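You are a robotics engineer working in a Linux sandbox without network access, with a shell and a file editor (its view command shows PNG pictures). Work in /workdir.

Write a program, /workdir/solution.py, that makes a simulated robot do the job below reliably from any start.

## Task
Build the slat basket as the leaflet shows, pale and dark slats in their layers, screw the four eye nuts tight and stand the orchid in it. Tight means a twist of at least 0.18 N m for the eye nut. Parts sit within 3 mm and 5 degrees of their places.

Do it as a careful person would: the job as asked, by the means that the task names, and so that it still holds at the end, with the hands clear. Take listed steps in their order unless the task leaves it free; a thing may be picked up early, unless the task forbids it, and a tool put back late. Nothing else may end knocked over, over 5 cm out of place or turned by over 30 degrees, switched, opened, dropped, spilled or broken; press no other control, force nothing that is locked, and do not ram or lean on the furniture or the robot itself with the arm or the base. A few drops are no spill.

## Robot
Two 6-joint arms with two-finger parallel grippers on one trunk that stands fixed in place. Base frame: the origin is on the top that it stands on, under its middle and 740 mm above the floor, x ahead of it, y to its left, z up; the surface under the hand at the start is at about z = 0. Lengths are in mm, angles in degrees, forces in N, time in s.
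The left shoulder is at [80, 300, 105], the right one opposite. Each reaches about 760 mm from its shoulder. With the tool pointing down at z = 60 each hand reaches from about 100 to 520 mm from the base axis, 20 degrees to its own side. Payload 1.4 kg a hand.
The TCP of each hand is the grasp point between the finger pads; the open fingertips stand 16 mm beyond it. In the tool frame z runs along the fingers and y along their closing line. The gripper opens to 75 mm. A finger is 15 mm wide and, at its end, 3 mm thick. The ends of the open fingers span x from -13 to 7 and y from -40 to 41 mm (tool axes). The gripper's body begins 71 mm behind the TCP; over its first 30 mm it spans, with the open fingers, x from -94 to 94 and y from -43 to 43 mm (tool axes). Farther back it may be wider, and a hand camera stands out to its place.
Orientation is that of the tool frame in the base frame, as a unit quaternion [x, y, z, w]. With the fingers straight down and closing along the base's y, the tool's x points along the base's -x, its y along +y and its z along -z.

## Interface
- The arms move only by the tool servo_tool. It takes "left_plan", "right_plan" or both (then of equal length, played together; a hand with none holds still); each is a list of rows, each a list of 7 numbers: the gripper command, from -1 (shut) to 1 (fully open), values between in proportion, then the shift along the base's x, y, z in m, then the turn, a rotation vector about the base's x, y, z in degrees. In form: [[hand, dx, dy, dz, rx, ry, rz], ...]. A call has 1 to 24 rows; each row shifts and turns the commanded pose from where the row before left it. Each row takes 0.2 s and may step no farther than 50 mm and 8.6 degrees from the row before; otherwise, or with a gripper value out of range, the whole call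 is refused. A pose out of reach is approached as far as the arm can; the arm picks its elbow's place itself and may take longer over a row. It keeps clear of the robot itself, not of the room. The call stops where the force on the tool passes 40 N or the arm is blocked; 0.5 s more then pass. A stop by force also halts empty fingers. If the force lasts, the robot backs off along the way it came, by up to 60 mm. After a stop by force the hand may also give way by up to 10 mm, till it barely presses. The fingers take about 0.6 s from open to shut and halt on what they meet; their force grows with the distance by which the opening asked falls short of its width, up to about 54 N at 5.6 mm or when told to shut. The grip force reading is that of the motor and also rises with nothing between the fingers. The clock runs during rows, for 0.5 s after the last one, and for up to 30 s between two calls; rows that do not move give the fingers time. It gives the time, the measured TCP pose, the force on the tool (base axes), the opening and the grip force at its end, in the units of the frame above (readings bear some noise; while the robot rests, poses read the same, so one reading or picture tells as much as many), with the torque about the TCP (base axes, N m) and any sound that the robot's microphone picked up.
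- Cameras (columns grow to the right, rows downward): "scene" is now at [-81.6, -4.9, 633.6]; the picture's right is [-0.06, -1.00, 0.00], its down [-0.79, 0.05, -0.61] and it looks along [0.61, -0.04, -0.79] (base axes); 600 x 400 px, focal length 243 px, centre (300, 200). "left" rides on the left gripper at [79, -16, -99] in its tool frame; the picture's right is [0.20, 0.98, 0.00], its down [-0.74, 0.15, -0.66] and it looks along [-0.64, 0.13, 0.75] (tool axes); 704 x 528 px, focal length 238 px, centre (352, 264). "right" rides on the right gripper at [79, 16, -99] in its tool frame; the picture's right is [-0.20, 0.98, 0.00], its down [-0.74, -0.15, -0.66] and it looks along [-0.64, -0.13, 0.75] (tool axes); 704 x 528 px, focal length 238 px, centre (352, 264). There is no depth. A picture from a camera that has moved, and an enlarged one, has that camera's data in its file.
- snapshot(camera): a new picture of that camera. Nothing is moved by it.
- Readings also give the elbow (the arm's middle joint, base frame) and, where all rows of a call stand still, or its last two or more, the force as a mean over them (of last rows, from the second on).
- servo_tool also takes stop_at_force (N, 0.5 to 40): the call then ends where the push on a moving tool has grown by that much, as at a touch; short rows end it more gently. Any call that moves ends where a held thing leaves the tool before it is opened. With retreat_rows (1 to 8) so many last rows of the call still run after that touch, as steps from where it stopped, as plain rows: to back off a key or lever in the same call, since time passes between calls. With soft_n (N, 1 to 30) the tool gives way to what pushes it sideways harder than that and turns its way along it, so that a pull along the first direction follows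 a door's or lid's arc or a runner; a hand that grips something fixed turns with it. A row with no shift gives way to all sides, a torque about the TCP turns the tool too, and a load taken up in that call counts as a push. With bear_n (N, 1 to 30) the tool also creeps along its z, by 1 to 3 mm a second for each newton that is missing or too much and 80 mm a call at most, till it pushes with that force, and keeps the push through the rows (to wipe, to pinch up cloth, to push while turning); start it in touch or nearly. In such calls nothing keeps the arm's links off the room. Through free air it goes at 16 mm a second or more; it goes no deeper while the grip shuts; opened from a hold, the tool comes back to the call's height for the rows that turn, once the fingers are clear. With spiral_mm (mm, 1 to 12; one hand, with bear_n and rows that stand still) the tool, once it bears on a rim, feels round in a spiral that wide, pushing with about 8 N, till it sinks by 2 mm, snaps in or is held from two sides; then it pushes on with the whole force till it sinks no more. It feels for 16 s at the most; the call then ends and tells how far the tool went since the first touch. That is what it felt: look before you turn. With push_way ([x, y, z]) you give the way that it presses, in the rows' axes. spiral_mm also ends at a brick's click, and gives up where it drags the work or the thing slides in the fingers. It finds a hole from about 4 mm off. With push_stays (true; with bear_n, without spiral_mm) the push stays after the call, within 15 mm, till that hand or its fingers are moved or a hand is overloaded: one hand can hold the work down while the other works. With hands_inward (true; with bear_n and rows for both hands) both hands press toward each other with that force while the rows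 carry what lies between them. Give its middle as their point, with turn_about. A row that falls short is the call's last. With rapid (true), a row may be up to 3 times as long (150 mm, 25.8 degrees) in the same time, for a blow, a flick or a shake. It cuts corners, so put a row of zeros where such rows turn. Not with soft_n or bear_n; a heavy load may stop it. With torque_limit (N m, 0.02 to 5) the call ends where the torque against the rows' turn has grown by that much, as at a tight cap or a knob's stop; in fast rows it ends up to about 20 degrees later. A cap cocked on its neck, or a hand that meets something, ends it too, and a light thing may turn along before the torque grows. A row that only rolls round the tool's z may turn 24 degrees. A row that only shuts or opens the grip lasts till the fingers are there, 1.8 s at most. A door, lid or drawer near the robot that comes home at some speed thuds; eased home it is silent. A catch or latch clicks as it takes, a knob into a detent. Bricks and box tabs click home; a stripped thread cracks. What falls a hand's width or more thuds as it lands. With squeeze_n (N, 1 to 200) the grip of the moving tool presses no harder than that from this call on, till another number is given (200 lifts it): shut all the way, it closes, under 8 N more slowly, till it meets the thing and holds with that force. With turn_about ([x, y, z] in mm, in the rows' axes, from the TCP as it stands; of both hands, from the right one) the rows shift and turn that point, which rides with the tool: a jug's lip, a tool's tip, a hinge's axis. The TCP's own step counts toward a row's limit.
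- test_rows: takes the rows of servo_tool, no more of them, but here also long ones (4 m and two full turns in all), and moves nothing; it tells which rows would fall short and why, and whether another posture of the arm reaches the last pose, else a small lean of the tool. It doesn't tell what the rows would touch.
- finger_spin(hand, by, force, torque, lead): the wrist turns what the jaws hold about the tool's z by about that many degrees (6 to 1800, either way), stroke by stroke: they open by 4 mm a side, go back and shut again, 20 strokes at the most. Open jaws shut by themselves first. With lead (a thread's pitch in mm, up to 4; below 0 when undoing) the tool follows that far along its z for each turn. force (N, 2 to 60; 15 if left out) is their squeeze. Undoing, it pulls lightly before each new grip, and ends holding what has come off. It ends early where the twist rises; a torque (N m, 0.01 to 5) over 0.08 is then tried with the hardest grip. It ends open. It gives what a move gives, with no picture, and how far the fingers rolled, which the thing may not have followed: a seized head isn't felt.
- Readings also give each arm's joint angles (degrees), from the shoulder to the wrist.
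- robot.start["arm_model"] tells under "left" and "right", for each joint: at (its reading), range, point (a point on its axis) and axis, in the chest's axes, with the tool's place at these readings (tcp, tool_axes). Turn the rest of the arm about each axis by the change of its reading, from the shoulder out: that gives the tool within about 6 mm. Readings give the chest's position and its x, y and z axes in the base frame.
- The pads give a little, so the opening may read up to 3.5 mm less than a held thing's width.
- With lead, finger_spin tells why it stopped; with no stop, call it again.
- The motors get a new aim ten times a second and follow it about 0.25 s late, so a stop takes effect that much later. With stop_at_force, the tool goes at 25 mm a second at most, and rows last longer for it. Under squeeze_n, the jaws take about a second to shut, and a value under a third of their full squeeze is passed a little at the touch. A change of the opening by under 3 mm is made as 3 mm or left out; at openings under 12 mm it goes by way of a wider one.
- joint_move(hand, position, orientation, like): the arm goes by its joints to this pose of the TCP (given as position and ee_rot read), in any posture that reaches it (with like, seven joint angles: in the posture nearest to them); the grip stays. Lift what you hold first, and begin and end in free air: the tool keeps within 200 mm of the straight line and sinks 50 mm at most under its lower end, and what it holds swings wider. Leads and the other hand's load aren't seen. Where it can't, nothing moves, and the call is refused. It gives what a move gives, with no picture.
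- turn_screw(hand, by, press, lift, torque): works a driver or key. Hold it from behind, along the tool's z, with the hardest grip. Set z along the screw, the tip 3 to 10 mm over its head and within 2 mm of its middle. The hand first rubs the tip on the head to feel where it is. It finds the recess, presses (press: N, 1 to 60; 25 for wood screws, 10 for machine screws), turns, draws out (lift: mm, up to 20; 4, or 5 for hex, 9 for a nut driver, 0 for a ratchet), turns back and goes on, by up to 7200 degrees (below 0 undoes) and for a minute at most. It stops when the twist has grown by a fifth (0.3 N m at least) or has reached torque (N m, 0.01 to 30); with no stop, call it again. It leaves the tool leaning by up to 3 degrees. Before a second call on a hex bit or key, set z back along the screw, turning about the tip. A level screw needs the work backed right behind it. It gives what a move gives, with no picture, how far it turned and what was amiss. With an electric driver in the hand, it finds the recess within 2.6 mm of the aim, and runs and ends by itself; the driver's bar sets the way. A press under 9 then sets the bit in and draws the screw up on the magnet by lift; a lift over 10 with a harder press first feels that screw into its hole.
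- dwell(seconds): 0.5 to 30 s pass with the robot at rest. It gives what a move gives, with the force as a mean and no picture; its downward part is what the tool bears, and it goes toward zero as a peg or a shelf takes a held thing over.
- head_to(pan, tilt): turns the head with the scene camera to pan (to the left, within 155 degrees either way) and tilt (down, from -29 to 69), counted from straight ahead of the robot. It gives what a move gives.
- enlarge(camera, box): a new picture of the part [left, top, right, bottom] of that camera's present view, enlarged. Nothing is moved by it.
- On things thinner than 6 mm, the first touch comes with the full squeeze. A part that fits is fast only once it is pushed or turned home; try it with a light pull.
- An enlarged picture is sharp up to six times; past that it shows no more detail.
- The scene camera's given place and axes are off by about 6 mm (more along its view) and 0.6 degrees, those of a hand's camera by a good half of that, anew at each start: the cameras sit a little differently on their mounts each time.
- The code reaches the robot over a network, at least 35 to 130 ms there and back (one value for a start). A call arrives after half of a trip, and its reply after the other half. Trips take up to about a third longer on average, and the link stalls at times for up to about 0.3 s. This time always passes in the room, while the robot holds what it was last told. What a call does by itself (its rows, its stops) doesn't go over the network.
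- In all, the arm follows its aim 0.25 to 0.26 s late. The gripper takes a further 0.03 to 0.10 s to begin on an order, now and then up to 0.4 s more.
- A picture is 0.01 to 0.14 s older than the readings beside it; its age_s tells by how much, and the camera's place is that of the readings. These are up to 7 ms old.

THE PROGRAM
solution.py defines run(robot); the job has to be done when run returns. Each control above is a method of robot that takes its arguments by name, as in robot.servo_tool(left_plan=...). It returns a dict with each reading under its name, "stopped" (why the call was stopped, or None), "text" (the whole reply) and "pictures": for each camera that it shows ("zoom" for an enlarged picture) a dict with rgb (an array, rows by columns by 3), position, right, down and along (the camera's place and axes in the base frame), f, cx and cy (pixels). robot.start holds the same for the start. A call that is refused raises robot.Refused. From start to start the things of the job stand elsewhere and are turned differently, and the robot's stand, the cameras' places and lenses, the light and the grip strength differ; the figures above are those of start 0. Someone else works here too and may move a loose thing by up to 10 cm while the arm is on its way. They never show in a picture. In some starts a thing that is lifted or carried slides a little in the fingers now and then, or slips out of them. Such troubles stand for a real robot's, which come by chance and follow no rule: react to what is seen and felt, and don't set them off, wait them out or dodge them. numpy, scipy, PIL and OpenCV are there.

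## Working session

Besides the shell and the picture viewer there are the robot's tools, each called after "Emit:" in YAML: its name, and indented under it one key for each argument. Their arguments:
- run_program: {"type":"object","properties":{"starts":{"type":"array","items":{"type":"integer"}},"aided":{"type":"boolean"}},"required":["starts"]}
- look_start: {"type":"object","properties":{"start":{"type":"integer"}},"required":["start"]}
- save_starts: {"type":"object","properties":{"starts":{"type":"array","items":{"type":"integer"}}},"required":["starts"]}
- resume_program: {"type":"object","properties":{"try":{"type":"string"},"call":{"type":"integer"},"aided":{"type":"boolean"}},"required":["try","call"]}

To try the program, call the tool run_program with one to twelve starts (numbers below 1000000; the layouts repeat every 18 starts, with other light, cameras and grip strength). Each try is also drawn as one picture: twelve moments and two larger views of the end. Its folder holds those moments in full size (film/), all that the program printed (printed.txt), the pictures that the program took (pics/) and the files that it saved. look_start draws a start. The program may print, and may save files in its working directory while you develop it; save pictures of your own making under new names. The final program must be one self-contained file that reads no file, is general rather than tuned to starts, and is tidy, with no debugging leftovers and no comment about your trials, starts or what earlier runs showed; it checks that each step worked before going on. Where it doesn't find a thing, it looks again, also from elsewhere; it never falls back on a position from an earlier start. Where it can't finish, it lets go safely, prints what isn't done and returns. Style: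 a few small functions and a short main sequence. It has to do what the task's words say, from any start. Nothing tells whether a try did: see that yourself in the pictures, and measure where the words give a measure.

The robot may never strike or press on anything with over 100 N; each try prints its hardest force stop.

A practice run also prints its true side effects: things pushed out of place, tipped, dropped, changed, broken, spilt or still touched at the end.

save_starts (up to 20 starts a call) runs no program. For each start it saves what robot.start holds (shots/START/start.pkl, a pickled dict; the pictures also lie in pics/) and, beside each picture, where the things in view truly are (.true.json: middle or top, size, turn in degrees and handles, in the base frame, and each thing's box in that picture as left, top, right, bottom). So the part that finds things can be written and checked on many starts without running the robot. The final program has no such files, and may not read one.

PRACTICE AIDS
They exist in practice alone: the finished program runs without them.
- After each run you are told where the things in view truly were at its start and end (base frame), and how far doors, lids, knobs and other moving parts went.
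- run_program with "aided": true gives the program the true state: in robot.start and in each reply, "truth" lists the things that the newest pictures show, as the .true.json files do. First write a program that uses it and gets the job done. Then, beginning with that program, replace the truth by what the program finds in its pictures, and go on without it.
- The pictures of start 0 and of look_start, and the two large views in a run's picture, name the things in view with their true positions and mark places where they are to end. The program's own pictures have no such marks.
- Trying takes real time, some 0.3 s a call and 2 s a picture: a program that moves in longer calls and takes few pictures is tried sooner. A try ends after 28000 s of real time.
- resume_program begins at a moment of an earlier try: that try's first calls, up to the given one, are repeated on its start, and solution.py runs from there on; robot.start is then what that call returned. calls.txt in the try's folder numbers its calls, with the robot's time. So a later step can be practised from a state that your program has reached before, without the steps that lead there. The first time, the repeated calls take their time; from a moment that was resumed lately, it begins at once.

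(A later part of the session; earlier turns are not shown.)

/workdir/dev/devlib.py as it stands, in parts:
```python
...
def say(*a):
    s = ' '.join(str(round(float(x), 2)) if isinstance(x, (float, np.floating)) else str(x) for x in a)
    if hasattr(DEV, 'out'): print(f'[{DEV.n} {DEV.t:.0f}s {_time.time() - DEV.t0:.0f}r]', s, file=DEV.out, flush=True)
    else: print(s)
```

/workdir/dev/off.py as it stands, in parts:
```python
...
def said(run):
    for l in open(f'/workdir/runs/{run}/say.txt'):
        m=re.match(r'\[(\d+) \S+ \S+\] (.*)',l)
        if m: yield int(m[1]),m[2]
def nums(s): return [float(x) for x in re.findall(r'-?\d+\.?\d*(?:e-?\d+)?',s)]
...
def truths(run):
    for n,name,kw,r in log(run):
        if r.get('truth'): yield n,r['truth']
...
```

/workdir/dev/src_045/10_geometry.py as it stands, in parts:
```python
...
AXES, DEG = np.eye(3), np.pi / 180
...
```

Emit:
run_program:
  starts: [2034,2036,2037,2038,2039,2041,2046,2047,2048,2049,2050,2051]
  aided: true

```text
start 2034: the program ran to its end; ended at 2764 s after 1365 calls; force stops 0; side effects: none; picture: runs/047_start2034/film.png
truly, at the start (base frame, mm): pale slat middle [278.0, 14.0, 7.0], turned 4.0 degrees; pale slat middle [362.0, 109.0, 7.0], turned -6.0 degrees; pale slat middle [331.0, 155.0, 7.0], turned 2.0 degrees; pale slat middle [302.0, 203.0, 7.0], turned 179.0 degrees; dark slat middle [182.0, -151.0, 7.0], turned -82.0 degrees; dark slat middle [311.0, -293.0, 7.0], turned -9.0 degrees; dark slat middle [298.0, -364.0, 7.0], turned -5.0 degrees; dark slat middle [266.0, -424.0, 7.0], turned -5.0 degrees; pale slat middle [270.0, 254.0, 7.0], turned 10.0 degrees; pale slat middle [363.0, 314.0, 7.0], turned -3.0 degrees; pale slat middle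 [426.0, 399.0, 7.0], turned 1.0 degrees; pale slat middle [511.0, 158.0, 7.0], turned -101.0 degrees; dark slat middle [262.0, -506.0, 7.0], turned 178.0 degrees; dark slat middle [472.0, -551.0, 7.0], turned 10.0 degrees; basket orchid middle [612.0, -359.0, 72.0], turned -1.0 degrees; eye nut middle [539.0, -442.0, 7.0], turned 162.0 degrees
truly, at the end (base frame, mm): pale slat middle [441.0, -105.0, 44.0], turned -91.0 degrees; pale slat middle [378.0, -167.0, 30.0], turned -1.0 degrees; pale slat middle [379.0, -44.0, 30.0], turned -1.0 degrees; pale slat middle [316.0, -104.0, 44.0], turned 90.0 degrees; dark slat middle [377.0, -168.0, 58.0], turned 179.0 degrees; dark slat middle [440.0, -107.0, 72.0], turned 89.0 degrees; dark slat middle [317.0, -105.0, 72.0], turned 89.0 degrees; dark slat middle [379.0, -44.0, 58.0], turned -1.0 degrees; pale slat middle [378.0, -168.0, 86.0], turned 179.0 degrees; pale slat middle [380.0, -43.0, 86.0], turned -1.0 degrees; pale slat middle [440.0, -107.0, 100.0], turned -91.0 degrees; pale slat middle [316.0, -105.0, 100.0], turned -91.0 degrees; dark slat middle [377.0, -167.0, 114.0], turned 179.0 degrees; dark slat middle [379.0, -43.0, 114.0], turned -1.0 degrees; basket orchid middle [378.0, -102.0, 108.0], turned 90.0 degrees; eye nut middle [441.0, -44.0, 140.0], turned 98.0 degrees
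Trouble: the left arm is held up
Trouble: the right arm was stopped: stopped in row 15 (right hand): the held thing left the tool; the commanded pose is now the measured one
Trouble: an eye nut has slid out too far to be turned
Trouble: the right arm was stopped: stopped in row 11 (right hand): the held thing left the tool; the commanded pose is now the measured one

start 2036: the program ran to its end; ended at 2656 s after 1295 calls; force stops 0; side effects: none; picture: runs/047_start2036/film.png
truly, at the start (base frame, mm): pale slat middle [311.0, -17.0, 7.0], turned 0.0 degrees; pale slat middle [282.0, 68.0, 7.0], turned 2.0 degrees; pale slat middle [307.0, 105.0, 7.0], turned 0.0 degrees; pale slat middle [307.0, 359.0, 7.0], turned 40.0 degrees; dark slat middle [266.0, -298.0, 7.0], turned -9.0 degrees; dark slat middle [310.0, -368.0, 7.0], turned 3.0 degrees; dark slat middle [348.0, -418.0, 7.0], turned 3.0 degrees; dark slat middle [343.0, -468.0, 7.0], turned 1.0 degrees; pale slat middle [267.0, 193.0, 7.0], turned -13.0 degrees; pale slat middle [239.0, 261.0, 7.0], turned -3.0 degrees; pale slat middle [421.0, 97.0, 7.0], turned -92.0 degrees; pale slat middle [473.0, 99.0, 7.0], turned -98.0 degrees; dark slat middle [295.0, -511.0, 7.0], turned -3.0 degrees; dark slat middle [594.0, -549.0, 7.0], turned 93.0 degrees; basket orchid middle [492.0, -514.0, 72.0], turned -10.0 degrees; eye nut middle [247.0, -139.0, 7.0], turned -81.0 degrees
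truly, at the end (base frame, mm): pale slat middle [377.0, -218.0, 30.0], turned -1.0 degrees; pale slat middle [380.0, -93.0, 30.0], turned -2.0 degrees; pale slat middle [440.0, -156.0, 44.0], turned -91.0 degrees; pale slat middle [439.0, -157.0, 100.0], turned -91.0 degrees; dark slat middle [377.0, -218.0, 58.0], turned -1.0 degrees; dark slat middle [377.0, -218.0, 114.0], turned -1.0 degrees; dark slat middle [440.0, -157.0, 72.0], turned 89.0 degrees; dark slat middle [315.0, -155.0, 72.0], turned 89.0 degrees; pale slat middle [317.0, -153.0, 44.0], turned -91.0 degrees; pale slat middle [316.0, -154.0, 100.0], turned -91.0 degrees; pale slat middle [376.0, -217.0, 86.0], turned 179.0 degrees; pale slat middle [379.0, -93.0, 86.0], turned -1.0 degrees; dark slat middle [379.0, -94.0, 58.0], turned -1.0 degrees; dark slat middle [378.0, -94.0, 114.0], turned 179.0 degrees; basket orchid middle [378.0, -151.0, 108.0], turned 89.0 degrees; eye nut middle [317.0, -92.0, 140.0], turned -155.0 degrees

start 2037: the program ran to its end; ended at 2581 s after 1258 calls; force stops 0; side effects: none; picture: runs/047_start2037/film.png
truly, at the start (base frame, mm): pale slat middle [244.0, -59.0, 7.0], turned 13.0 degrees; pale slat middle [228.0, 3.0, 7.0], turned -179.0 degrees; pale slat middle [316.0, 40.0, 7.0], turned 0.0 degrees; pale slat middle [308.0, 83.0, 7.0], turned -4.0 degrees; dark slat middle [283.0, -359.0, 7.0], turned 5.0 degrees; dark slat middle [309.0, -413.0, 7.0], turned 4.0 degrees; dark slat middle [307.0, -464.0, 7.0], turned 7.0 degrees; dark slat middle [303.0, -514.0, 7.0], turned -3.0 degrees; pale slat middle [193.0, 145.0, 7.0], turned -5.0 degrees; pale slat middle [256.0, 265.0, 7.0], turned 176.0 degrees; pale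 slat middle [438.0, 64.0, 7.0], turned 94.0 degrees; pale slat middle [519.0, -30.0, 7.0], turned -91.0 degrees; dark slat middle [270.0, -646.0, 7.0], turned -32.0 degrees; dark slat middle [437.0, -404.0, 7.0], turned 103.0 degrees; basket orchid middle [472.0, -681.0, 72.0], turned -26.0 degrees; eye nut middle [208.0, -307.0, 7.0], turned -114.0 degrees
truly, at the end (base frame, mm): pale slat middle [377.0, -267.0, 30.0], turned -1.0 degrees; pale slat middle [379.0, -143.0, 30.0], turned 179.0 degrees; pale slat middle [380.0, -143.0, 86.0], turned -1.0 degrees; pale slat middle [317.0, -204.0, 44.0], turned 89.0 degrees; dark slat middle [377.0, -267.0, 58.0], turned -1.0 degrees; dark slat middle [379.0, -144.0, 58.0], turned -1.0 degrees; dark slat middle [378.0, -267.0, 114.0], turned -1.0 degrees; dark slat middle [317.0, -204.0, 72.0], turned 89.0 degrees; pale slat middle [440.0, -206.0, 44.0], turned 89.0 degrees; pale slat middle [317.0, -204.0, 100.0], turned 89.0 degrees; pale slat middle [378.0, -267.0, 86.0], turned -1.0 degrees; pale slat middle [440.0, -207.0, 100.0], turned -91.0 degrees; dark slat middle [440.0, -207.0, 72.0], turned 89.0 degrees; dark slat middle [378.0, -143.0, 114.0], turned 179.0 degrees; basket orchid middle [381.0, -202.0, 108.0], turned 89.0 degrees; eye nut middle [317.0, -142.0, 140.0], turned -19.0 degrees
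Trouble: an eye nut has slid out too far to be turned
Trouble: an eye nut has slid out too far to be turned

start 2038: the program ran to its end; ended at 2695 s after 1249 calls; force stops 0; side effects: none; picture: runs/047_start2038/film.png
truly, at the start (base frame, mm): pale slat middle [287.0, -42.0, 7.0], turned 0.0 degrees; pale slat middle [208.0, 16.0, 7.0], turned 5.0 degrees; pale slat middle [444.0, 165.0, 7.0], turned 101.0 degrees; pale slat middle [299.0, 98.0, 7.0], turned -3.0 degrees; dark slat middle [282.0, -328.0, 7.0], turned -9.0 degrees; dark slat middle [271.0, -394.0, 7.0], turned -5.0 degrees; dark slat middle [301.0, -444.0, 7.0], turned 2.0 degrees; dark slat middle [260.0, -506.0, 7.0], turned 1.0 degrees; pale slat middle [323.0, 184.0, 7.0], turned -16.0 degrees; pale slat middle [118.0, 137.0, 7.0], turned -21.0 degrees; pale slat middle [353.0, -87.0, 7.0], turned -1.0 degrees; pale slat middle [508.0, 66.0, 7.0], turned -83.0 degrees; dark slat middle [206.0, -655.0, 7.0], turned -64.0 degrees; dark slat middle [424.0, -494.0, 7.0], turned 100.0 degrees; basket orchid middle [566.0, -604.0, 72.0], turned -79.0 degrees; eye nut middle [406.0, -678.0, 7.0], turned -16.0 degrees
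truly, at the end (base frame, mm): pale slat middle [376.0, -268.0, 30.0], turned -1.0 degrees; pale slat middle [378.0, -144.0, 30.0], turned -1.0 degrees; pale slat middle [317.0, -204.0, 100.0], turned 89.0 degrees; pale slat middle [440.0, -207.0, 44.0], turned 89.0 degrees; dark slat middle [440.0, -207.0, 72.0], turned 89.0 degrees; dark slat middle [379.0, -144.0, 114.0], turned -1.0 degrees; dark slat middle [379.0, -143.0, 58.0], turned 0.0 degrees; dark slat middle [376.0, -268.0, 58.0], turned -1.0 degrees; pale slat middle [378.0, -144.0, 86.0], turned 179.0 degrees; pale slat middle [376.0, -268.0, 86.0], turned 179.0 degrees; pale slat middle [316.0, -205.0, 44.0], turned -91.0 degrees; pale slat middle [440.0, -207.0, 100.0], turned -91.0 degrees; dark slat middle [316.0, -205.0, 72.0], turned 89.0 degrees; dark slat middle [377.0, -268.0, 114.0], turned 179.0 degrees; basket orchid middle [378.0, -202.0, 108.0], turned 89.0 degrees; eye nut middle [317.0, -142.0, 140.0], turned -159.0 degrees

start 2039: the program ran to its end; ended at 2569 s after 1212 calls; force stops 0; side effects: none; picture: runs/047_start2039/film.png
truly, at the start (base frame, mm): pale slat middle [171.0, -27.0, 7.0], turned -164.0 degrees; pale slat middle [225.0, 110.0, 7.0], turned 6.0 degrees; pale slat middle [300.0, 164.0, 7.0], turned 1.0 degrees; pale slat middle [323.0, 205.0, 7.0], turned -1.0 degrees; dark slat middle [198.0, -226.0, 7.0], turned 0.0 degrees; dark slat middle [207.0, -304.0, 7.0], turned 13.0 degrees; dark slat middle [328.0, -363.0, 7.0], turned -4.0 degrees; dark slat middle [278.0, -539.0, 7.0], turned -154.0 degrees; pale slat middle [155.0, 230.0, 7.0], turned 102.0 degrees; pale slat middle [420.0, 355.0, 7.0], turned 56.0 degrees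; pale slat middle [435.0, 85.0, 7.0], turned 85.0 degrees; pale slat middle [499.0, 170.0, 7.0], turned 96.0 degrees; dark slat middle [234.0, -428.0, 7.0], turned 16.0 degrees; dark slat middle [477.0, -405.0, 7.0], turned 2.0 degrees; basket orchid middle [473.0, -479.0, 72.0], turned -14.0 degrees; eye nut middle [360.0, -416.0, 7.0], turned -9.0 degrees
truly, at the end (base frame, mm): pale slat middle [378.0, -168.0, 86.0], turned 179.0 degrees; pale slat middle [378.0, -168.0, 30.0], turned -1.0 degrees; pale slat middle [440.0, -107.0, 44.0], turned 88.0 degrees; pale slat middle [317.0, -103.0, 44.0], turned -91.0 degrees; dark slat middle [317.0, -105.0, 72.0], turned 89.0 degrees; dark slat middle [379.0, -43.0, 114.0], turned -1.0 degrees; dark slat middle [378.0, -44.0, 58.0], turned -1.0 degrees; dark slat middle [440.0, -107.0, 72.0], turned -90.0 degrees; pale slat middle [317.0, -105.0, 100.0], turned 89.0 degrees; pale slat middle [440.0, -106.0, 100.0], turned -91.0 degrees; pale slat middle [380.0, -44.0, 30.0], turned -1.0 degrees; pale slat middle [380.0, -42.0, 86.0], turned 179.0 degrees; dark slat middle [377.0, -168.0, 58.0], turned -1.0 degrees; dark slat middle [378.0, -167.0, 114.0], turned -1.0 degrees; basket orchid middle [377.0, -101.0, 108.0], turned 90.0 degrees; eye nut middle [439.0, -168.0, 140.0], turned 104.0 degrees
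Trouble: the right arm was stopped: stopped in row 9 (right hand): the held thing left the tool; the commanded pose is now the measured one
Trouble: the right arm was stopped: stopped in row 6 (right hand): the held thing left the tool; the commanded pose is now the measured one

start 2041: the program ran to its end; ended at 2579 s after 1239 calls; force stops 0; side effects: none; picture: runs/047_start2041/film.png
truly, at the start (base frame, mm): pale slat middle [333.0, 337.0, 7.0], turned -161.0 degrees; pale slat middle [303.0, 410.0, 7.0], turned -5.0 degrees; pale slat middle [306.0, 465.0, 7.0], turned -2.0 degrees; pale slat middle [323.0, 505.0, 7.0], turned -1.0 degrees; dark slat middle [264.0, 43.0, 7.0], turned -170.0 degrees; dark slat middle [305.0, -22.0, 7.0], turned 3.0 degrees; dark slat middle [311.0, -67.0, 7.0], turned 1.0 degrees; dark slat middle [320.0, -128.0, 7.0], turned 177.0 degrees; pale slat middle [188.0, 582.0, 7.0], turned -13.0 degrees; pale slat middle [164.0, 695.0, 7.0], turned -16.0 degrees; pale slat middle [492.0, 601.0, 7.0], turned 137.0 degrees; pale slat middle [471.0, 380.0, 7.0], turned -71.0 degrees; dark slat middle [164.0, -139.0, 7.0], turned 74.0 degrees; dark slat middle [443.0, -38.0, 7.0], turned -94.0 degrees; basket orchid middle [353.0, -289.0, 72.0], turned 89.0 degrees; eye nut middle [387.0, -171.0, 7.0], turned 160.0 degrees
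truly, at the end (base frame, mm): pale slat middle [378.0, 258.0, 30.0], turned 179.0 degrees; pale slat middle [376.0, 134.0, 30.0], turned -1.0 degrees; pale slat middle [440.0, 195.0, 44.0], turned -91.0 degrees; pale slat middle [440.0, 194.0, 100.0], turned -91.0 degrees; dark slat middle [377.0, 134.0, 58.0], turned 179.0 degrees; dark slat middle [378.0, 258.0, 58.0], turned -1.0 degrees; dark slat middle [440.0, 195.0, 72.0], turned -91.0 degrees; dark slat middle [377.0, 133.0, 114.0], turned 179.0 degrees; pale slat middle [316.0, 197.0, 44.0], turned -91.0 degrees; pale slat middle [379.0, 258.0, 86.0], turned 179.0 degrees; pale slat middle [316.0, 196.0, 100.0], turned 89.0 degrees; pale slat middle [377.0, 133.0, 86.0], turned -1.0 degrees; dark slat middle [316.0, 197.0, 72.0], turned 89.0 degrees; dark slat middle [380.0, 257.0, 114.0], turned -1.0 degrees; basket orchid middle [377.0, 191.0, 108.0], turned -93.0 degrees; eye nut middle [315.0, 134.0, 140.0], turned 135.0 degrees
Trouble: the left arm was stopped: stopped in row 24 (left hand): the held thing left the tool; the commanded pose is now the measured one
Trouble: the left arm was stopped: stopped in row 12 (left hand): the held thing left the tool; the commanded pose is now the measured one

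start 2046: the program ran to its end; ended at 2485 s after 1177 calls; force stops 0; side effects: none; picture: runs/047_start2046/film.png
truly, at the start (base frame, mm): pale slat middle [337.0, 155.0, 7.0], turned 170.0 degrees; pale slat middle [323.0, 105.0, 7.0], turned 1.0 degrees; pale slat middle [410.0, 374.0, 7.0], turned 155.0 degrees; pale slat middle [323.0, 205.0, 7.0], turned -1.0 degrees; dark slat middle [250.0, -250.0, 7.0], turned 16.0 degrees; dark slat middle [266.0, -315.0, 7.0], turned 3.0 degrees; dark slat middle [283.0, -367.0, 7.0], turned 2.0 degrees; dark slat middle [315.0, -409.0, 7.0], turned -2.0 degrees; pale slat middle [425.0, 264.0, 7.0], turned -8.0 degrees; pale slat middle [192.0, 298.0, 7.0], turned 49.0 degrees; pale slat middle [465.0, 135.0, 7.0], turned -93.0 degrees; pale slat middle [215.0, 34.0, 7.0], turned 18.0 degrees; dark slat middle [327.0, -550.0, 7.0], turned 92.0 degrees; dark slat middle [440.0, -357.0, 7.0], turned -80.0 degrees; basket orchid middle [656.0, -400.0, 72.0], turned -66.0 degrees; eye nut middle [191.0, -161.0, 7.0], turned 20.0 degrees
truly, at the end (base frame, mm): pale slat middle [440.0, -105.0, 44.0], turned 88.0 degrees; pale slat middle [379.0, -44.0, 30.0], turned -1.0 degrees; pale slat middle [440.0, -106.0, 100.0], turned 89.0 degrees; pale slat middle [317.0, -103.0, 44.0], turned -91.0 degrees; dark slat middle [378.0, -44.0, 114.0], turned -1.0 degrees; dark slat middle [378.0, -167.0, 114.0], turned -1.0 degrees; dark slat middle [376.0, -168.0, 58.0], turned -1.0 degrees; dark slat middle [378.0, -44.0, 58.0], turned -1.0 degrees; pale slat middle [380.0, -44.0, 86.0], turned -1.0 degrees; pale slat middle [317.0, -105.0, 100.0], turned -91.0 degrees; pale slat middle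 [378.0, -168.0, 86.0], turned 179.0 degrees; pale slat middle [376.0, -168.0, 30.0], turned -1.0 degrees; dark slat middle [440.0, -107.0, 72.0], turned -91.0 degrees; dark slat middle [317.0, -105.0, 72.0], turned 89.0 degrees; basket orchid middle [378.0, -102.0, 108.0], turned 88.0 degrees; eye nut middle [315.0, -166.0, 140.0], turned 26.0 degrees
The arms are not parked, as the right arm was stopped: its way is out of reach

start 2047: the program ran to its end; ended at 3014 s after 1422 calls; force stops 0; side effects: none; picture: runs/047_start2047/film.png
truly, at the start (base frame, mm): pale slat middle [505.0, -135.0, 7.0], turned 103.0 degrees; pale slat middle [132.0, -89.0, 7.0], turned 16.0 degrees; pale slat middle [344.0, 56.0, 7.0], turned 19.0 degrees; pale slat middle [375.0, 279.0, 7.0], turned 19.0 degrees; dark slat middle [211.0, -251.0, 7.0], turned -103.0 degrees; dark slat middle [304.0, -397.0, 7.0], turned 58.0 degrees; dark slat middle [240.0, -656.0, 7.0], turned -146.0 degrees; dark slat middle [318.0, -523.0, 7.0], turned -6.0 degrees; pale slat middle [222.0, 155.0, 7.0], turned 16.0 degrees; pale slat middle [457.0, 216.0, 7.0], turned -2.0 degrees; pale slat middle [466.0, 98.0, 7.0], turned 97.0 degrees; pale slat middle [536.0, 101.0, 7.0], turned -88.0 degrees; dark slat middle [323.0, -565.0, 7.0], turned 0.0 degrees; dark slat middle [514.0, -374.0, 7.0], turned -84.0 degrees; basket orchid middle [610.0, -476.0, 72.0], turned -7.0 degrees; eye nut middle [576.0, -581.0, 7.0], turned -1.0 degrees
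truly, at the end (base frame, mm): pale slat middle [379.0, -143.0, 30.0], turned -1.0 degrees; pale slat middle [377.0, -267.0, 30.0], turned -1.0 degrees; pale slat middle [441.0, -207.0, 44.0], turned 89.0 degrees; pale slat middle [441.0, -207.0, 100.0], turned -91.0 degrees; dark slat middle [440.0, -207.0, 72.0], turned -91.0 degrees; dark slat middle [379.0, -144.0, 114.0], turned 179.0 degrees; dark slat middle [316.0, -204.0, 72.0], turned 89.0 degrees; dark slat middle [376.0, -268.0, 58.0], turned -1.0 degrees; pale slat middle [316.0, -204.0, 44.0], turned 89.0 degrees; pale slat middle [380.0, -143.0, 86.0], turned 179.0 degrees; pale slat middle [377.0, -267.0, 86.0], turned -1.0 degrees; pale slat middle [317.0, -204.0, 100.0], turned -91.0 degrees; dark slat middle [379.0, -143.0, 58.0], turned -1.0 degrees; dark slat middle [377.0, -267.0, 114.0], turned -1.0 degrees; basket orchid middle [379.0, -202.0, 108.0], turned 88.0 degrees; eye nut middle [439.0, -268.0, 140.0], turned 89.0 degrees
Trouble: no dark slat was found
Trouble: no eye nut can be gripped
Trouble: no eye nut can be gripped

start 2048: the program ran to its end; ended at 2413 s after 1157 calls; force stops 0; side effects: none; picture: runs/047_start2048/film.png
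truly, at the start (base frame, mm): pale slat middle [276.0, 43.0, 7.0], turned 18.0 degrees; pale slat middle [327.0, 112.0, 7.0], turned -2.0 degrees; pale slat middle [322.0, 160.0, 7.0], turned -4.0 degrees; pale slat middle [241.0, 231.0, 7.0], turned -166.0 degrees; dark slat middle [320.0, -239.0, 7.0], turned 7.0 degrees; dark slat middle [236.0, -295.0, 7.0], turned 10.0 degrees; dark slat middle [336.0, -357.0, 7.0], turned -1.0 degrees; dark slat middle [225.0, -409.0, 7.0], turned 12.0 degrees; pale slat middle [479.0, 349.0, 7.0], turned -54.0 degrees; pale slat middle [259.0, 323.0, 7.0], turned -2.0 degrees; pale slat middle [451.0, 135.0, 7.0], turned -92.0 degrees; pale slat middle [507.0, 142.0, 7.0], turned 79.0 degrees; dark slat middle [281.0, -533.0, 7.0], turned -120.0 degrees; dark slat middle [460.0, -332.0, 7.0], turned -76.0 degrees; basket orchid middle [548.0, -388.0, 72.0], turned -168.0 degrees; eye nut middle [482.0, 24.0, 7.0], turned -134.0 degrees
truly, at the end (base frame, mm): pale slat middle [377.0, -168.0, 30.0], turned -1.0 degrees; pale slat middle [378.0, -44.0, 30.0], turned -1.0 degrees; pale slat middle [377.0, -168.0, 86.0], turned -1.0 degrees; pale slat middle [440.0, -107.0, 100.0], turned -91.0 degrees; dark slat middle [316.0, -105.0, 72.0], turned 89.0 degrees; dark slat middle [379.0, -44.0, 114.0], turned -1.0 degrees; dark slat middle [379.0, -44.0, 58.0], turned -1.0 degrees; dark slat middle [377.0, -168.0, 58.0], turned -1.0 degrees; pale slat middle [316.0, -104.0, 44.0], turned -90.0 degrees; pale slat middle [316.0, -105.0, 100.0], turned -91.0 degrees; pale slat middle [439.0, -106.0, 44.0], turned -91.0 degrees; pale slat middle [379.0, -43.0, 86.0], turned 179.0 degrees; dark slat middle [440.0, -107.0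, 72.0], turned 89.0 degrees; dark slat middle [377.0, -168.0, 114.0], turned 179.0 degrees; basket orchid middle [378.0, -108.0, 108.0], turned -89.0 degrees; eye nut middle [439.0, -168.0, 140.0], turned 103.0 degrees

start 2049: the program ran to its end; ended at 2406 s after 1158 calls; force stops 0; side effects: none; picture: runs/047_start2049/film.png
truly, at the start (base frame, mm): pale slat middle [273.0, 5.0, 7.0], turned 0.0 degrees; pale slat middle [243.0, 63.0, 7.0], turned -8.0 degrees; pale slat middle [203.0, 136.0, 7.0], turned -174.0 degrees; pale slat middle [144.0, -108.0, 7.0], turned 114.0 degrees; dark slat middle [230.0, -304.0, 7.0], turned 11.0 degrees; dark slat middle [371.0, -636.0, 7.0], turned -97.0 degrees; dark slat middle [287.0, -410.0, 7.0], turned 1.0 degrees; dark slat middle [259.0, -362.0, 7.0], turned 6.0 degrees; pale slat middle [220.0, 211.0, 7.0], turned -11.0 degrees; pale slat middle [240.0, 346.0, 7.0], turned -135.0 degrees; pale slat middle [379.0, 114.0, 7.0], turned -86.0 degrees; pale slat middle [456.0, 167.0, 7.0], turned 104.0 degrees; dark slat middle [140.0, -575.0, 7.0], turned 168.0 degrees; dark slat middle [420.0, -345.0, 7.0], turned -88.0 degrees; basket orchid middle [475.0, -532.0, 72.0], turned -6.0 degrees; eye nut middle [137.0, -472.0, 7.0], turned 45.0 degrees
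truly, at the end (base frame, mm): pale slat middle [329.0, -93.0, 30.0], turned -1.0 degrees; pale slat middle [390.0, -157.0, 44.0], turned 89.0 degrees; pale slat middle [266.0, -155.0, 44.0], turned -91.0 degrees; pale slat middle [327.0, -218.0, 30.0], turned -1.0 degrees; dark slat middle [330.0, -94.0, 114.0], turned -1.0 degrees; dark slat middle [328.0, -218.0, 114.0], turned -1.0 degrees; dark slat middle [326.0, -217.0, 58.0], turned -1.0 degrees; dark slat middle [329.0, -94.0, 58.0], turned -1.0 degrees; pale slat middle [391.0, -157.0, 100.0], turned 89.0 degrees; pale slat middle [267.0, -155.0, 100.0], turned 89.0 degrees; pale slat middle [328.0, -218.0, 86.0], turned 179.0 degrees; pale slat middle [330.0, -92.0, 86.0], turned 179.0 degrees; dark slat middle [390.0, -157.0, 72.0], turned -91.0 degrees; dark slat middle [267.0, -155.0, 72.0], turned 89.0 degrees; basket orchid middle [329.0, -153.0, 108.0], turned 88.0 degrees; eye nut middle [389.0, -218.0, 140.0], turned 103.0 degrees

start 2050: the program ran to its end; ended at 2283 s after 1114 calls; force stops 0; side effects: none; picture: runs/047_start2050/film.png
truly, at the start (base frame, mm): pale slat middle [254.0, 35.0, 7.0], turned 11.0 degrees; pale slat middle [284.0, 102.0, 7.0], turned 10.0 degrees; pale slat middle [273.0, 174.0, 7.0], turned -1.0 degrees; pale slat middle [453.0, 310.0, 7.0], turned -175.0 degrees; dark slat middle [331.0, -283.0, 7.0], turned -159.0 degrees; dark slat middle [178.0, -129.0, 7.0], turned 91.0 degrees; dark slat middle [287.0, -372.0, 7.0], turned -3.0 degrees; dark slat middle [399.0, -446.0, 7.0], turned 0.0 degrees; pale slat middle [266.0, 302.0, 7.0], turned -16.0 degrees; pale slat middle [366.0, 247.0, 7.0], turned 179.0 degrees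; pale slat middle [449.0, 123.0, 7.0], turned -91.0 degrees; pale slat middle [497.0, 69.0, 7.0], turned -87.0 degrees; dark slat middle [312.0, -609.0, 7.0], turned -12.0 degrees; dark slat middle [461.0, -327.0, 7.0], turned -105.0 degrees; basket orchid middle [549.0, -528.0, 72.0], turned -172.0 degrees; eye nut middle [536.0, -381.0, 7.0], turned -35.0 degrees
truly, at the end (base frame, mm): pale slat middle [377.0, -168.0, 30.0], turned -1.0 degrees; pale slat middle [379.0, -43.0, 30.0], turned -1.0 degrees; pale slat middle [440.0, -107.0, 44.0], turned 89.0 degrees; pale slat middle [441.0, -106.0, 100.0], turned 89.0 degrees; dark slat middle [439.0, -107.0, 72.0], turned -91.0 degrees; dark slat middle [376.0, -168.0, 58.0], turned -1.0 degrees; dark slat middle [380.0, -43.0, 58.0], turned -1.0 degrees; dark slat middle [317.0, -105.0, 72.0], turned 89.0 degrees; pale slat middle [317.0, -104.0, 100.0], turned -91.0 degrees; pale slat middle [380.0, -42.0, 86.0], turned 179.0 degrees; pale slat middle [378.0, -168.0, 86.0], turned 179.0 degrees; pale slat middle [317.0, -103.0, 44.0], turned -91.0 degrees; dark slat middle [377.0, -168.0, 114.0], turned -1.0 degrees; dark slat middle [380.0, -44.0, 114.0], turned 179.0 degrees; basket orchid middle [378.0, -107.0, 108.0], turned -90.0 degrees; eye nut middle [439.0, -168.0, 140.0], turned 108.0 degrees
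Trouble: the right arm was stopped: stopped in row 8 (right hand): the held thing left the tool; the commanded pose is now the measured one

start 2051: the program ran to its end; ended at 2710 s after 1245 calls; force stops 0; side effects: none; picture: runs/047_start2051/film.png
truly, at the start (base frame, mm): pale slat middle [502.0, 277.0, 7.0], turned 74.0 degrees; pale slat middle [178.0, 9.0, 7.0], turned -104.0 degrees; pale slat middle [296.0, 93.0, 7.0], turned -55.0 degrees; pale slat middle [242.0, 396.0, 7.0], turned 21.0 degrees; dark slat middle [275.0, -234.0, 7.0], turned -2.0 degrees; dark slat middle [315.0, -303.0, 7.0], turned -15.0 degrees; dark slat middle [264.0, -368.0, 7.0], turned 6.0 degrees; dark slat middle [301.0, -433.0, 7.0], turned -1.0 degrees; pale slat middle [205.0, 205.0, 7.0], turned -10.0 degrees; pale slat middle [340.0, 326.0, 7.0], turned 4.0 degrees; pale slat middle [396.0, 173.0, 7.0], turned -82.0 degrees; pale slat middle [505.0, -1.0, 7.0], turned 102.0 degrees; dark slat middle [217.0, -558.0, 7.0], turned 99.0 degrees; dark slat middle [428.0, -340.0, 7.0], turned -90.0 degrees; basket orchid middle [535.0, -407.0, 72.0], turned -17.0 degrees; eye nut middle [642.0, -406.0, 7.0], turned -126.0 degrees
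truly, at the end (base frame, mm): pale slat middle [379.0, -43.0, 86.0], turned -1.0 degrees; pale slat middle [377.0, -167.0, 30.0], turned 179.0 degrees; pale slat middle [378.0, -44.0, 30.0], turned 179.0 degrees; pale slat middle [316.0, -104.0, 100.0], turned -91.0 degrees; dark slat middle [379.0, -43.0, 114.0], turned -1.0 degrees; dark slat middle [379.0, -43.0, 58.0], turned -1.0 degrees; dark slat middle [377.0, -167.0, 58.0], turned -1.0 degrees; dark slat middle [440.0, -106.0, 72.0], turned 90.0 degrees; pale slat middle [440.0, -106.0, 100.0], turned 89.0 degrees; pale slat middle [316.0, -103.0, 44.0], turned -90.0 degrees; pale slat middle [440.0, -106.0, 44.0], turned -91.0 degrees; pale slat middle [378.0, -167.0, 86.0], turned 0.0 degrees; dark slat middle [317.0, -105.0, 72.0], turned -91.0 degrees; dark slat middle [377.0, -166.0, 114.0], turned 179.0 degrees; basket orchid middle [379.0, -101.0, 108.0], turned 90.0 degrees; eye nut middle [441.0, -44.0, 140.0], turned 87.0 degrees
Trouble: no eye nut can be gripped
Trouble: no eye nut can be gripped
```

```bash
cd /workdir; cat > /tmp/h.py <<'E'
import sys; sys.path.insert(0,'/workdir/dev'); from off import *
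for r in sorted(glob.glob('/workdir/runs/047_start*')):
    run=os.path.basename(r)
    if not os.path.exists(r+'/say.txt'): continue
    H=[(n,l) for n,l in said(run) if l.startswith(' head')]
    T={}; last={}
    for n,tr in truths(run):
        for k,t in enumerate(tr['things'] if isinstance(tr,dict) else tr):
            if 'orchid' in t['name']: last['o']=t
        sl=[t['centre'] for t in (tr['things'] if isinstance(tr,dict) else tr) if 'slat' in t['name']]
        if len(sl)==14: last['b']=np.mean(sl,0)
        T[n]=dict(last)
    o=[]
    for n,l in H:
        t=T[max(k for k in T if k<=n)]; yaw=t['o'].get('yaw',0)
        c=np.array(t['o']['centre'][:2])-3*np.array([np.cos(yaw*DEG),np.sin(yaw*DEG)])-t['b'][:2]
        v=nums(l)
        o.append(f"{v[0]} {v[1]} ({v[2]:.1f},{v[3]:.1f},{v[5]:.0f}) true ({c[0]:.1f},{c[1]:.1f},{yaw+1:.0f})")
    print(run[-4:],' | '.join(o))
E
python3 /tmp/h.py | cut -c1-300; tail -8 runs/047_start2046/say.txt | cut -c1-260
```

```text
2034 0.5 0.67 (-2.8,0.3,92) true (-3.3,-0.5,93) | 0.58 0.72 (-0.9,1.0,92) true (-0.4,0.5,91)
2036 0.41 0.6 (3.8,2.6,88) true (4.0,2.5,88) | 0.51 0.69 (-0.1,1.5,88) true (0.1,1.5,90)
2037 0.53 0.62 (-1.5,-3.1,94) true (-1.2,-3.8,94) | 0.5 0.6 (1.7,0.1,92) true (2.6,0.2,90)
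2038 0.51 0.44 (2.0,-1.0,88) true (2.1,-1.1,87) | 0.54 0.62 (-1.1,1.4,88) true (0.2,0.9,90)
2039 0.49 0.56 (3.3,-2.8,88) true (3.4,-2.5,89) | 0.55 0.58 (-1.5,1.3,90) true (-1.5,1.5,91)
2041 0.52 0.62 (2.8,0.8,-84) true (3.9,0.3,-85) | 0.52 0.62 (-0.4,-2.7,-90) true (0.3,-2.6,-92) | 0.53 0.72 (-0.9,-1.4,-92) true (-0.7,-1.6,-92)
2046 0.39 0.76 (2.5,-0.8,86) true (2.5,-1.4,84) | 0.43 0.53 (-0.9,1.6,88) true (-0.2,0.6,89)
2047 0.55 0.68 (-1.3,-3.1,88) true (-0.4,-3.6,87) | 0.51 0.57 (-0.8,0.9,88) true (0.7,0.4,89)
2048 0.61 0.69 (0.6,5.3,-94) true (1.2,4.8,-91) | 0.59 0.69 (-0.1,1.2,-90) true (0.1,0.8,-88)
2049 0.57 0.64 (-3.6,-3.3,96) true (-3.3,-3.3,94) | 0.55 0.61 (0.0,0.1,90) true (0.5,-0.3,89)
2050 0.47 0.68 (0.2,5.1,-84) true (0.3,5.4,-83) | 0.53 0.69 (0.3,2.4,-90) true (0.6,2.4,-89) | 0.55 0.65 (-0.5,1.9,-90) true (-0.4,1.4,-89)
2051 0.55 0.57 (-0.8,-3.7,88) true (-0.2,-4.0,89) | 0.55 0.61 (0.7,1.0,90) true (0.9,1.0,91)
[1167 2466s 2370r]   arrive 3.67 [-2.61 -2.29 -3.42]
[1168 2467s 2371r]   arrive 1.63 [-1.16 -0.51 -2.96]
[1169 2469s 2372r]   arrive 0.19 [0.15 0.06 0.31]
[1170 2471s 2372r]  orchid [ 0.02 -0.16 -0.36] [ 1.1  0.5 -1. ]
[1175 2482s 2378r]  head 0.43 0.53 [-0.94  1.55  0.  ] 88.0
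[1175 2482s 2378r] DONE centre the orchid
[1175 2482s 2378r] saved 20 1175
[1177 2485s 2378r] stop right ['right hand out of reach, approached as far as the arm can: row 1 (row 1: joint 4 at its end (1 is at the shoulder); short by 21.0 mm and 6.0 degrees)']
```

```bash
cd /workdir; grep -B8 -A16 "TROUBLE the left arm is held up" runs/047_start2034/say.txt | grep -v '^\s*[~^]*$' | cut -c1-200; echo; grep -B7 "TROUBLE an eye nut has slid" runs/047_start2037/say.txt | cut -c1-200
```

```text
[496 881s 961r]  sight 0.46 134 [ 1.06  1.67 -0.35 -0.07  0.09  0.29] 0.43 117 [ 0.43 -0.75 -0.09 -0.    0.02  0.47]
[497 883s 963r]   arrive 0.67 [ 0.14 -0.57 -0.53 -0.36 -0.57 -0.1 ]
[498 887s 965r]  probe [-2.2  2. ] 13.88 [ 0.7 -1.7  4.4] [ 0.57 -0.03 11.11  0.34  0.01 14.18]
[499 887s 966r]  held 0.79 144 [ 0.11 -0.18  1.37 -0.02  1.42  0.01]
[501 889s 969r]  held 1.0 28 [ 1.26  0.61  4.99  0.16 10.05  0.74]
[502 889s 970r]  sight 0.94 34 [ 2.61  2.24  0.53 -0.08  0.22 -0.39] 0.94 16 [ 0.21  0.12 -0.02  0.   -0.   -0.  ]
[503 893s 972r]   arrive 6.43 [-3.   -2.59 10.16 -3.91 -2.55 12.64]
[504 895s 974r]   arrive 5.51 [-1.89 -3.22  6.98 -2.41 -3.14 10.94]
[504 895s 974r] TROUBLE the left arm is held up Traceback (most recent call last):
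  File "solution.py", line 2293, in attempt
    return step(site, *args) if len(site.built) == done else None
  File "solution.py", line 1987, in lay_slat
    seated = shift(z=drop) @ thread_slat(site, arm, place @ way.turn)
  File "solution.py", line 1968, in thread_slat
    arm.arrive(tool(ROD_TOP + 5), 1.0, apply(seat, HOLES), 5)
  File "solution.py", line 1007, in arrive
    self.make_up(np.clip(off / 3, 0.4, 0.9))
  File "solution.py", line 947, in make_up
    raise Mishap(f"the {self.hand} arm is held up")
<run_path>.Mishap: the left arm is held up

[505 925s 984r]  confirm True 0.71 [-2.58  1.17  0.  ] 25.0
[507 929s 986r]   arrive 0.91 [0.42 0.29 2.14]
[508 932s 987r]   settle [ 0.48 -0.24  1.12] [1.3 0.  0.8]
[508 932s 987r]   settle [ 0.48 -0.24  1.12] [1.3 0.  0.8]
[509 933s 988r]  pick right [ 0.48 -0.24  1.12] 5.4
[511 936s 991r]  held 0.99 72 [ 2.34  0.01 -0.49 -0.69  0.11 -0.07]
[514 944s 997r]  held 0.96 72 [-0.35  0.33 -5.9   0.04 -0.82 -0.04]
[514 944s 997r] TROUBLE an eye nut has slid out too far to be turned Traceback (most recent call last):
--
[886 1752s 1769r]   arrive 1.83 [0.74 1.63 1.07]
[887 1754s 1769r]   arrive 0.66 [0.35 0.13 1.55]
[888 1756s 1770r]   settle [ 0.38 -0.35  1.11] [-0.4  0.5  1.1]
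[888 1756s 1770r]   settle [ 0.38 -0.35  1.11] [-0.4  0.5  1.1]
[889 1758s 1771r]  pick right [ 0.38 -0.35  1.11] 5.4
[891 1761s 1775r]  held 0.99 72 [ 1.73  0.06 -1.1  -0.53  0.13 -0.04]
[894 1767s 1781r]  held 0.88 72 [ 0.21  0.21 -4.03  0.39 -0.94 -0.04]
[894 1767s 1781r] TROUBLE an eye nut has slid out too far to be turned Traceback (most recent call last):
```

```bash
cd /workdir/dev; ls src; wc -l src/*; cat src/90_main.py
```

```text
10_geometry.py
20_vision.py
30_things.py
40_arm.py
50_site.py
60_survey.py
70_handling.py
80_basket.py
82_nuts.py
85_orchid.py
90_main.py
   212 src/10_geometry.py
   249 src/20_vision.py
   343 src/30_things.py
   300 src/40_arm.py
   261 src/50_site.py
   132 src/60_survey.py
   411 src/70_handling.py
    86 src/80_basket.py
   133 src/82_nuts.py
    97 src/85_orchid.py
   108 src/90_main.py
  2332 total


# ---------------------------------------------------------------- the job

TROUBLES = (Mishap, ValueError, cv2.error)  # the last two come of a picture that shows nothing to go by


def get_bearings(site):
    for arm in site.arms:
        park(site, site.other(arm))
        find_jig(site, arm)
        calibrate(site, arm)
    survey(site)


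def back_off(site, arm):
    """Go straight up till the hand and its load are above the rods, or away from the bench as after a pick."""
    T = arm.where()
    lowest = apply(T @ arm.held[1], corners(arm.held[0].box))[:, 2].min() if arm.held else T[2, 3] - TIP
    if site.jig is not None and np.abs(inv(site.jig) @ T)[:2, 3].max() < 115:
        goal = shift(z=max(ROD_TOP + 45 - lowest, 0)) @ T
    elif site.move and site.move.arm is arm and lowest < (ORCHID_HEIGHT if site.move.source.kind is ORCHID else 40):
        goal = site.move.source.above(T)
    else:
        return
    arm.play(arm.paced(arm.line_to(goal), 5.0))


def free_hand(site, arm):
    """Back off, and put back what the hand still holds, or look for what it has lost."""
    lost = None
    if arm.has_lost_load():
        kind, T, arm.held = arm.held[0], arm.where() @ arm.held[1], None
        lost = Thing(kind, level(*T[:2, 3], 0, heading(T @ inv(kind.rest))) @ kind.rest, 0.0)
        site.things.append(lost)
    if not arm.held and arm.opening == 0:
        arm.set_jaws(max(site.move.grip.opening, arm.value("width") + 14))
    back_off(site, arm)
    if arm.held:
        put_down(site, site.move, site.move.source, site.move.take)
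    elif lost:
        refresh(site, arm.look(), lost.pose[:2, 3])


def free_hands(site):
    for arm in sorted(site.arms, key=lambda arm: not arm.held):
        free_hand(site, arm)


def recover(site, tried):
    """Free the hands, note the move that gave trouble, and look over the bench where something is missing."""
    free_hands(site)
    if site.move:
        site.shun(site.move.arm, site.move.take, site.move.give)
        for thing in site.things:
            thing.failures += apart(thing.pose, site.move.source.pose) < 25
    missing = sum(thing.score >= WELL_SEEN for thing in site.things) < sum(map(site.unused, STOCK))
    if site.bench.any() and (tried > 1 or missing):
        survey(site, site.dice.uniform(-10, 10))


def attempt(site, step, *args):
    """Do a step, and where it goes wrong, set things right and do it again."""
    done, site.shunned = len(site.built), []
    for tried in range(8):
        try:
            if tried:
                recover(site, tried)
            return step(site, *args) if len(site.built) == done else None
        except (*TROUBLES, site.robot.Refused) as mishap:
            trouble = mishap
            print(f"Trouble: {trouble}")
            say("TROUBLE", trouble, traceback.format_exc()); DEV.save(site, "trouble")  #DBG
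    raise Mishap(trouble)


def job():
    return [("raise the hands", raise_hands),
            ("look over the bench", get_bearings),
            *((f"lay slat {k + 1}", lay_slat, *slat) for k, slat in enumerate(slat_places())),
            *((f"screw on eye nut {k + 1}", fit_nut, rod) for k, rod in enumerate(RODS)),
            ("stand the orchid in the basket", stand_orchid),
            ("centre the orchid", centre_orchid)]


def stand_clear(site):
    free_hands(site)
    for arm in site.arms:
        park(site, arm)


def work(site, steps):
    try:
        while steps:
            attempt(site, *steps[0][1:])
            say("DONE", steps[0][0]); DEV.save(site, str(21 - len(steps)))  #DBG
            steps.pop(0)
    except Mishap as mishap:
        print(f"Gave up, as {mishap}. Not done: " + "; ".join(step[0] for step in steps))
    try:
        stand_clear(site)
    except (*TROUBLES, site.robot.Refused) as mishap:
        print(f"The arms are not parked, as {mishap}")


def run(robot):
    robot = DEV.wrap(robot)  #DBG
    work(Site(robot), job())
```

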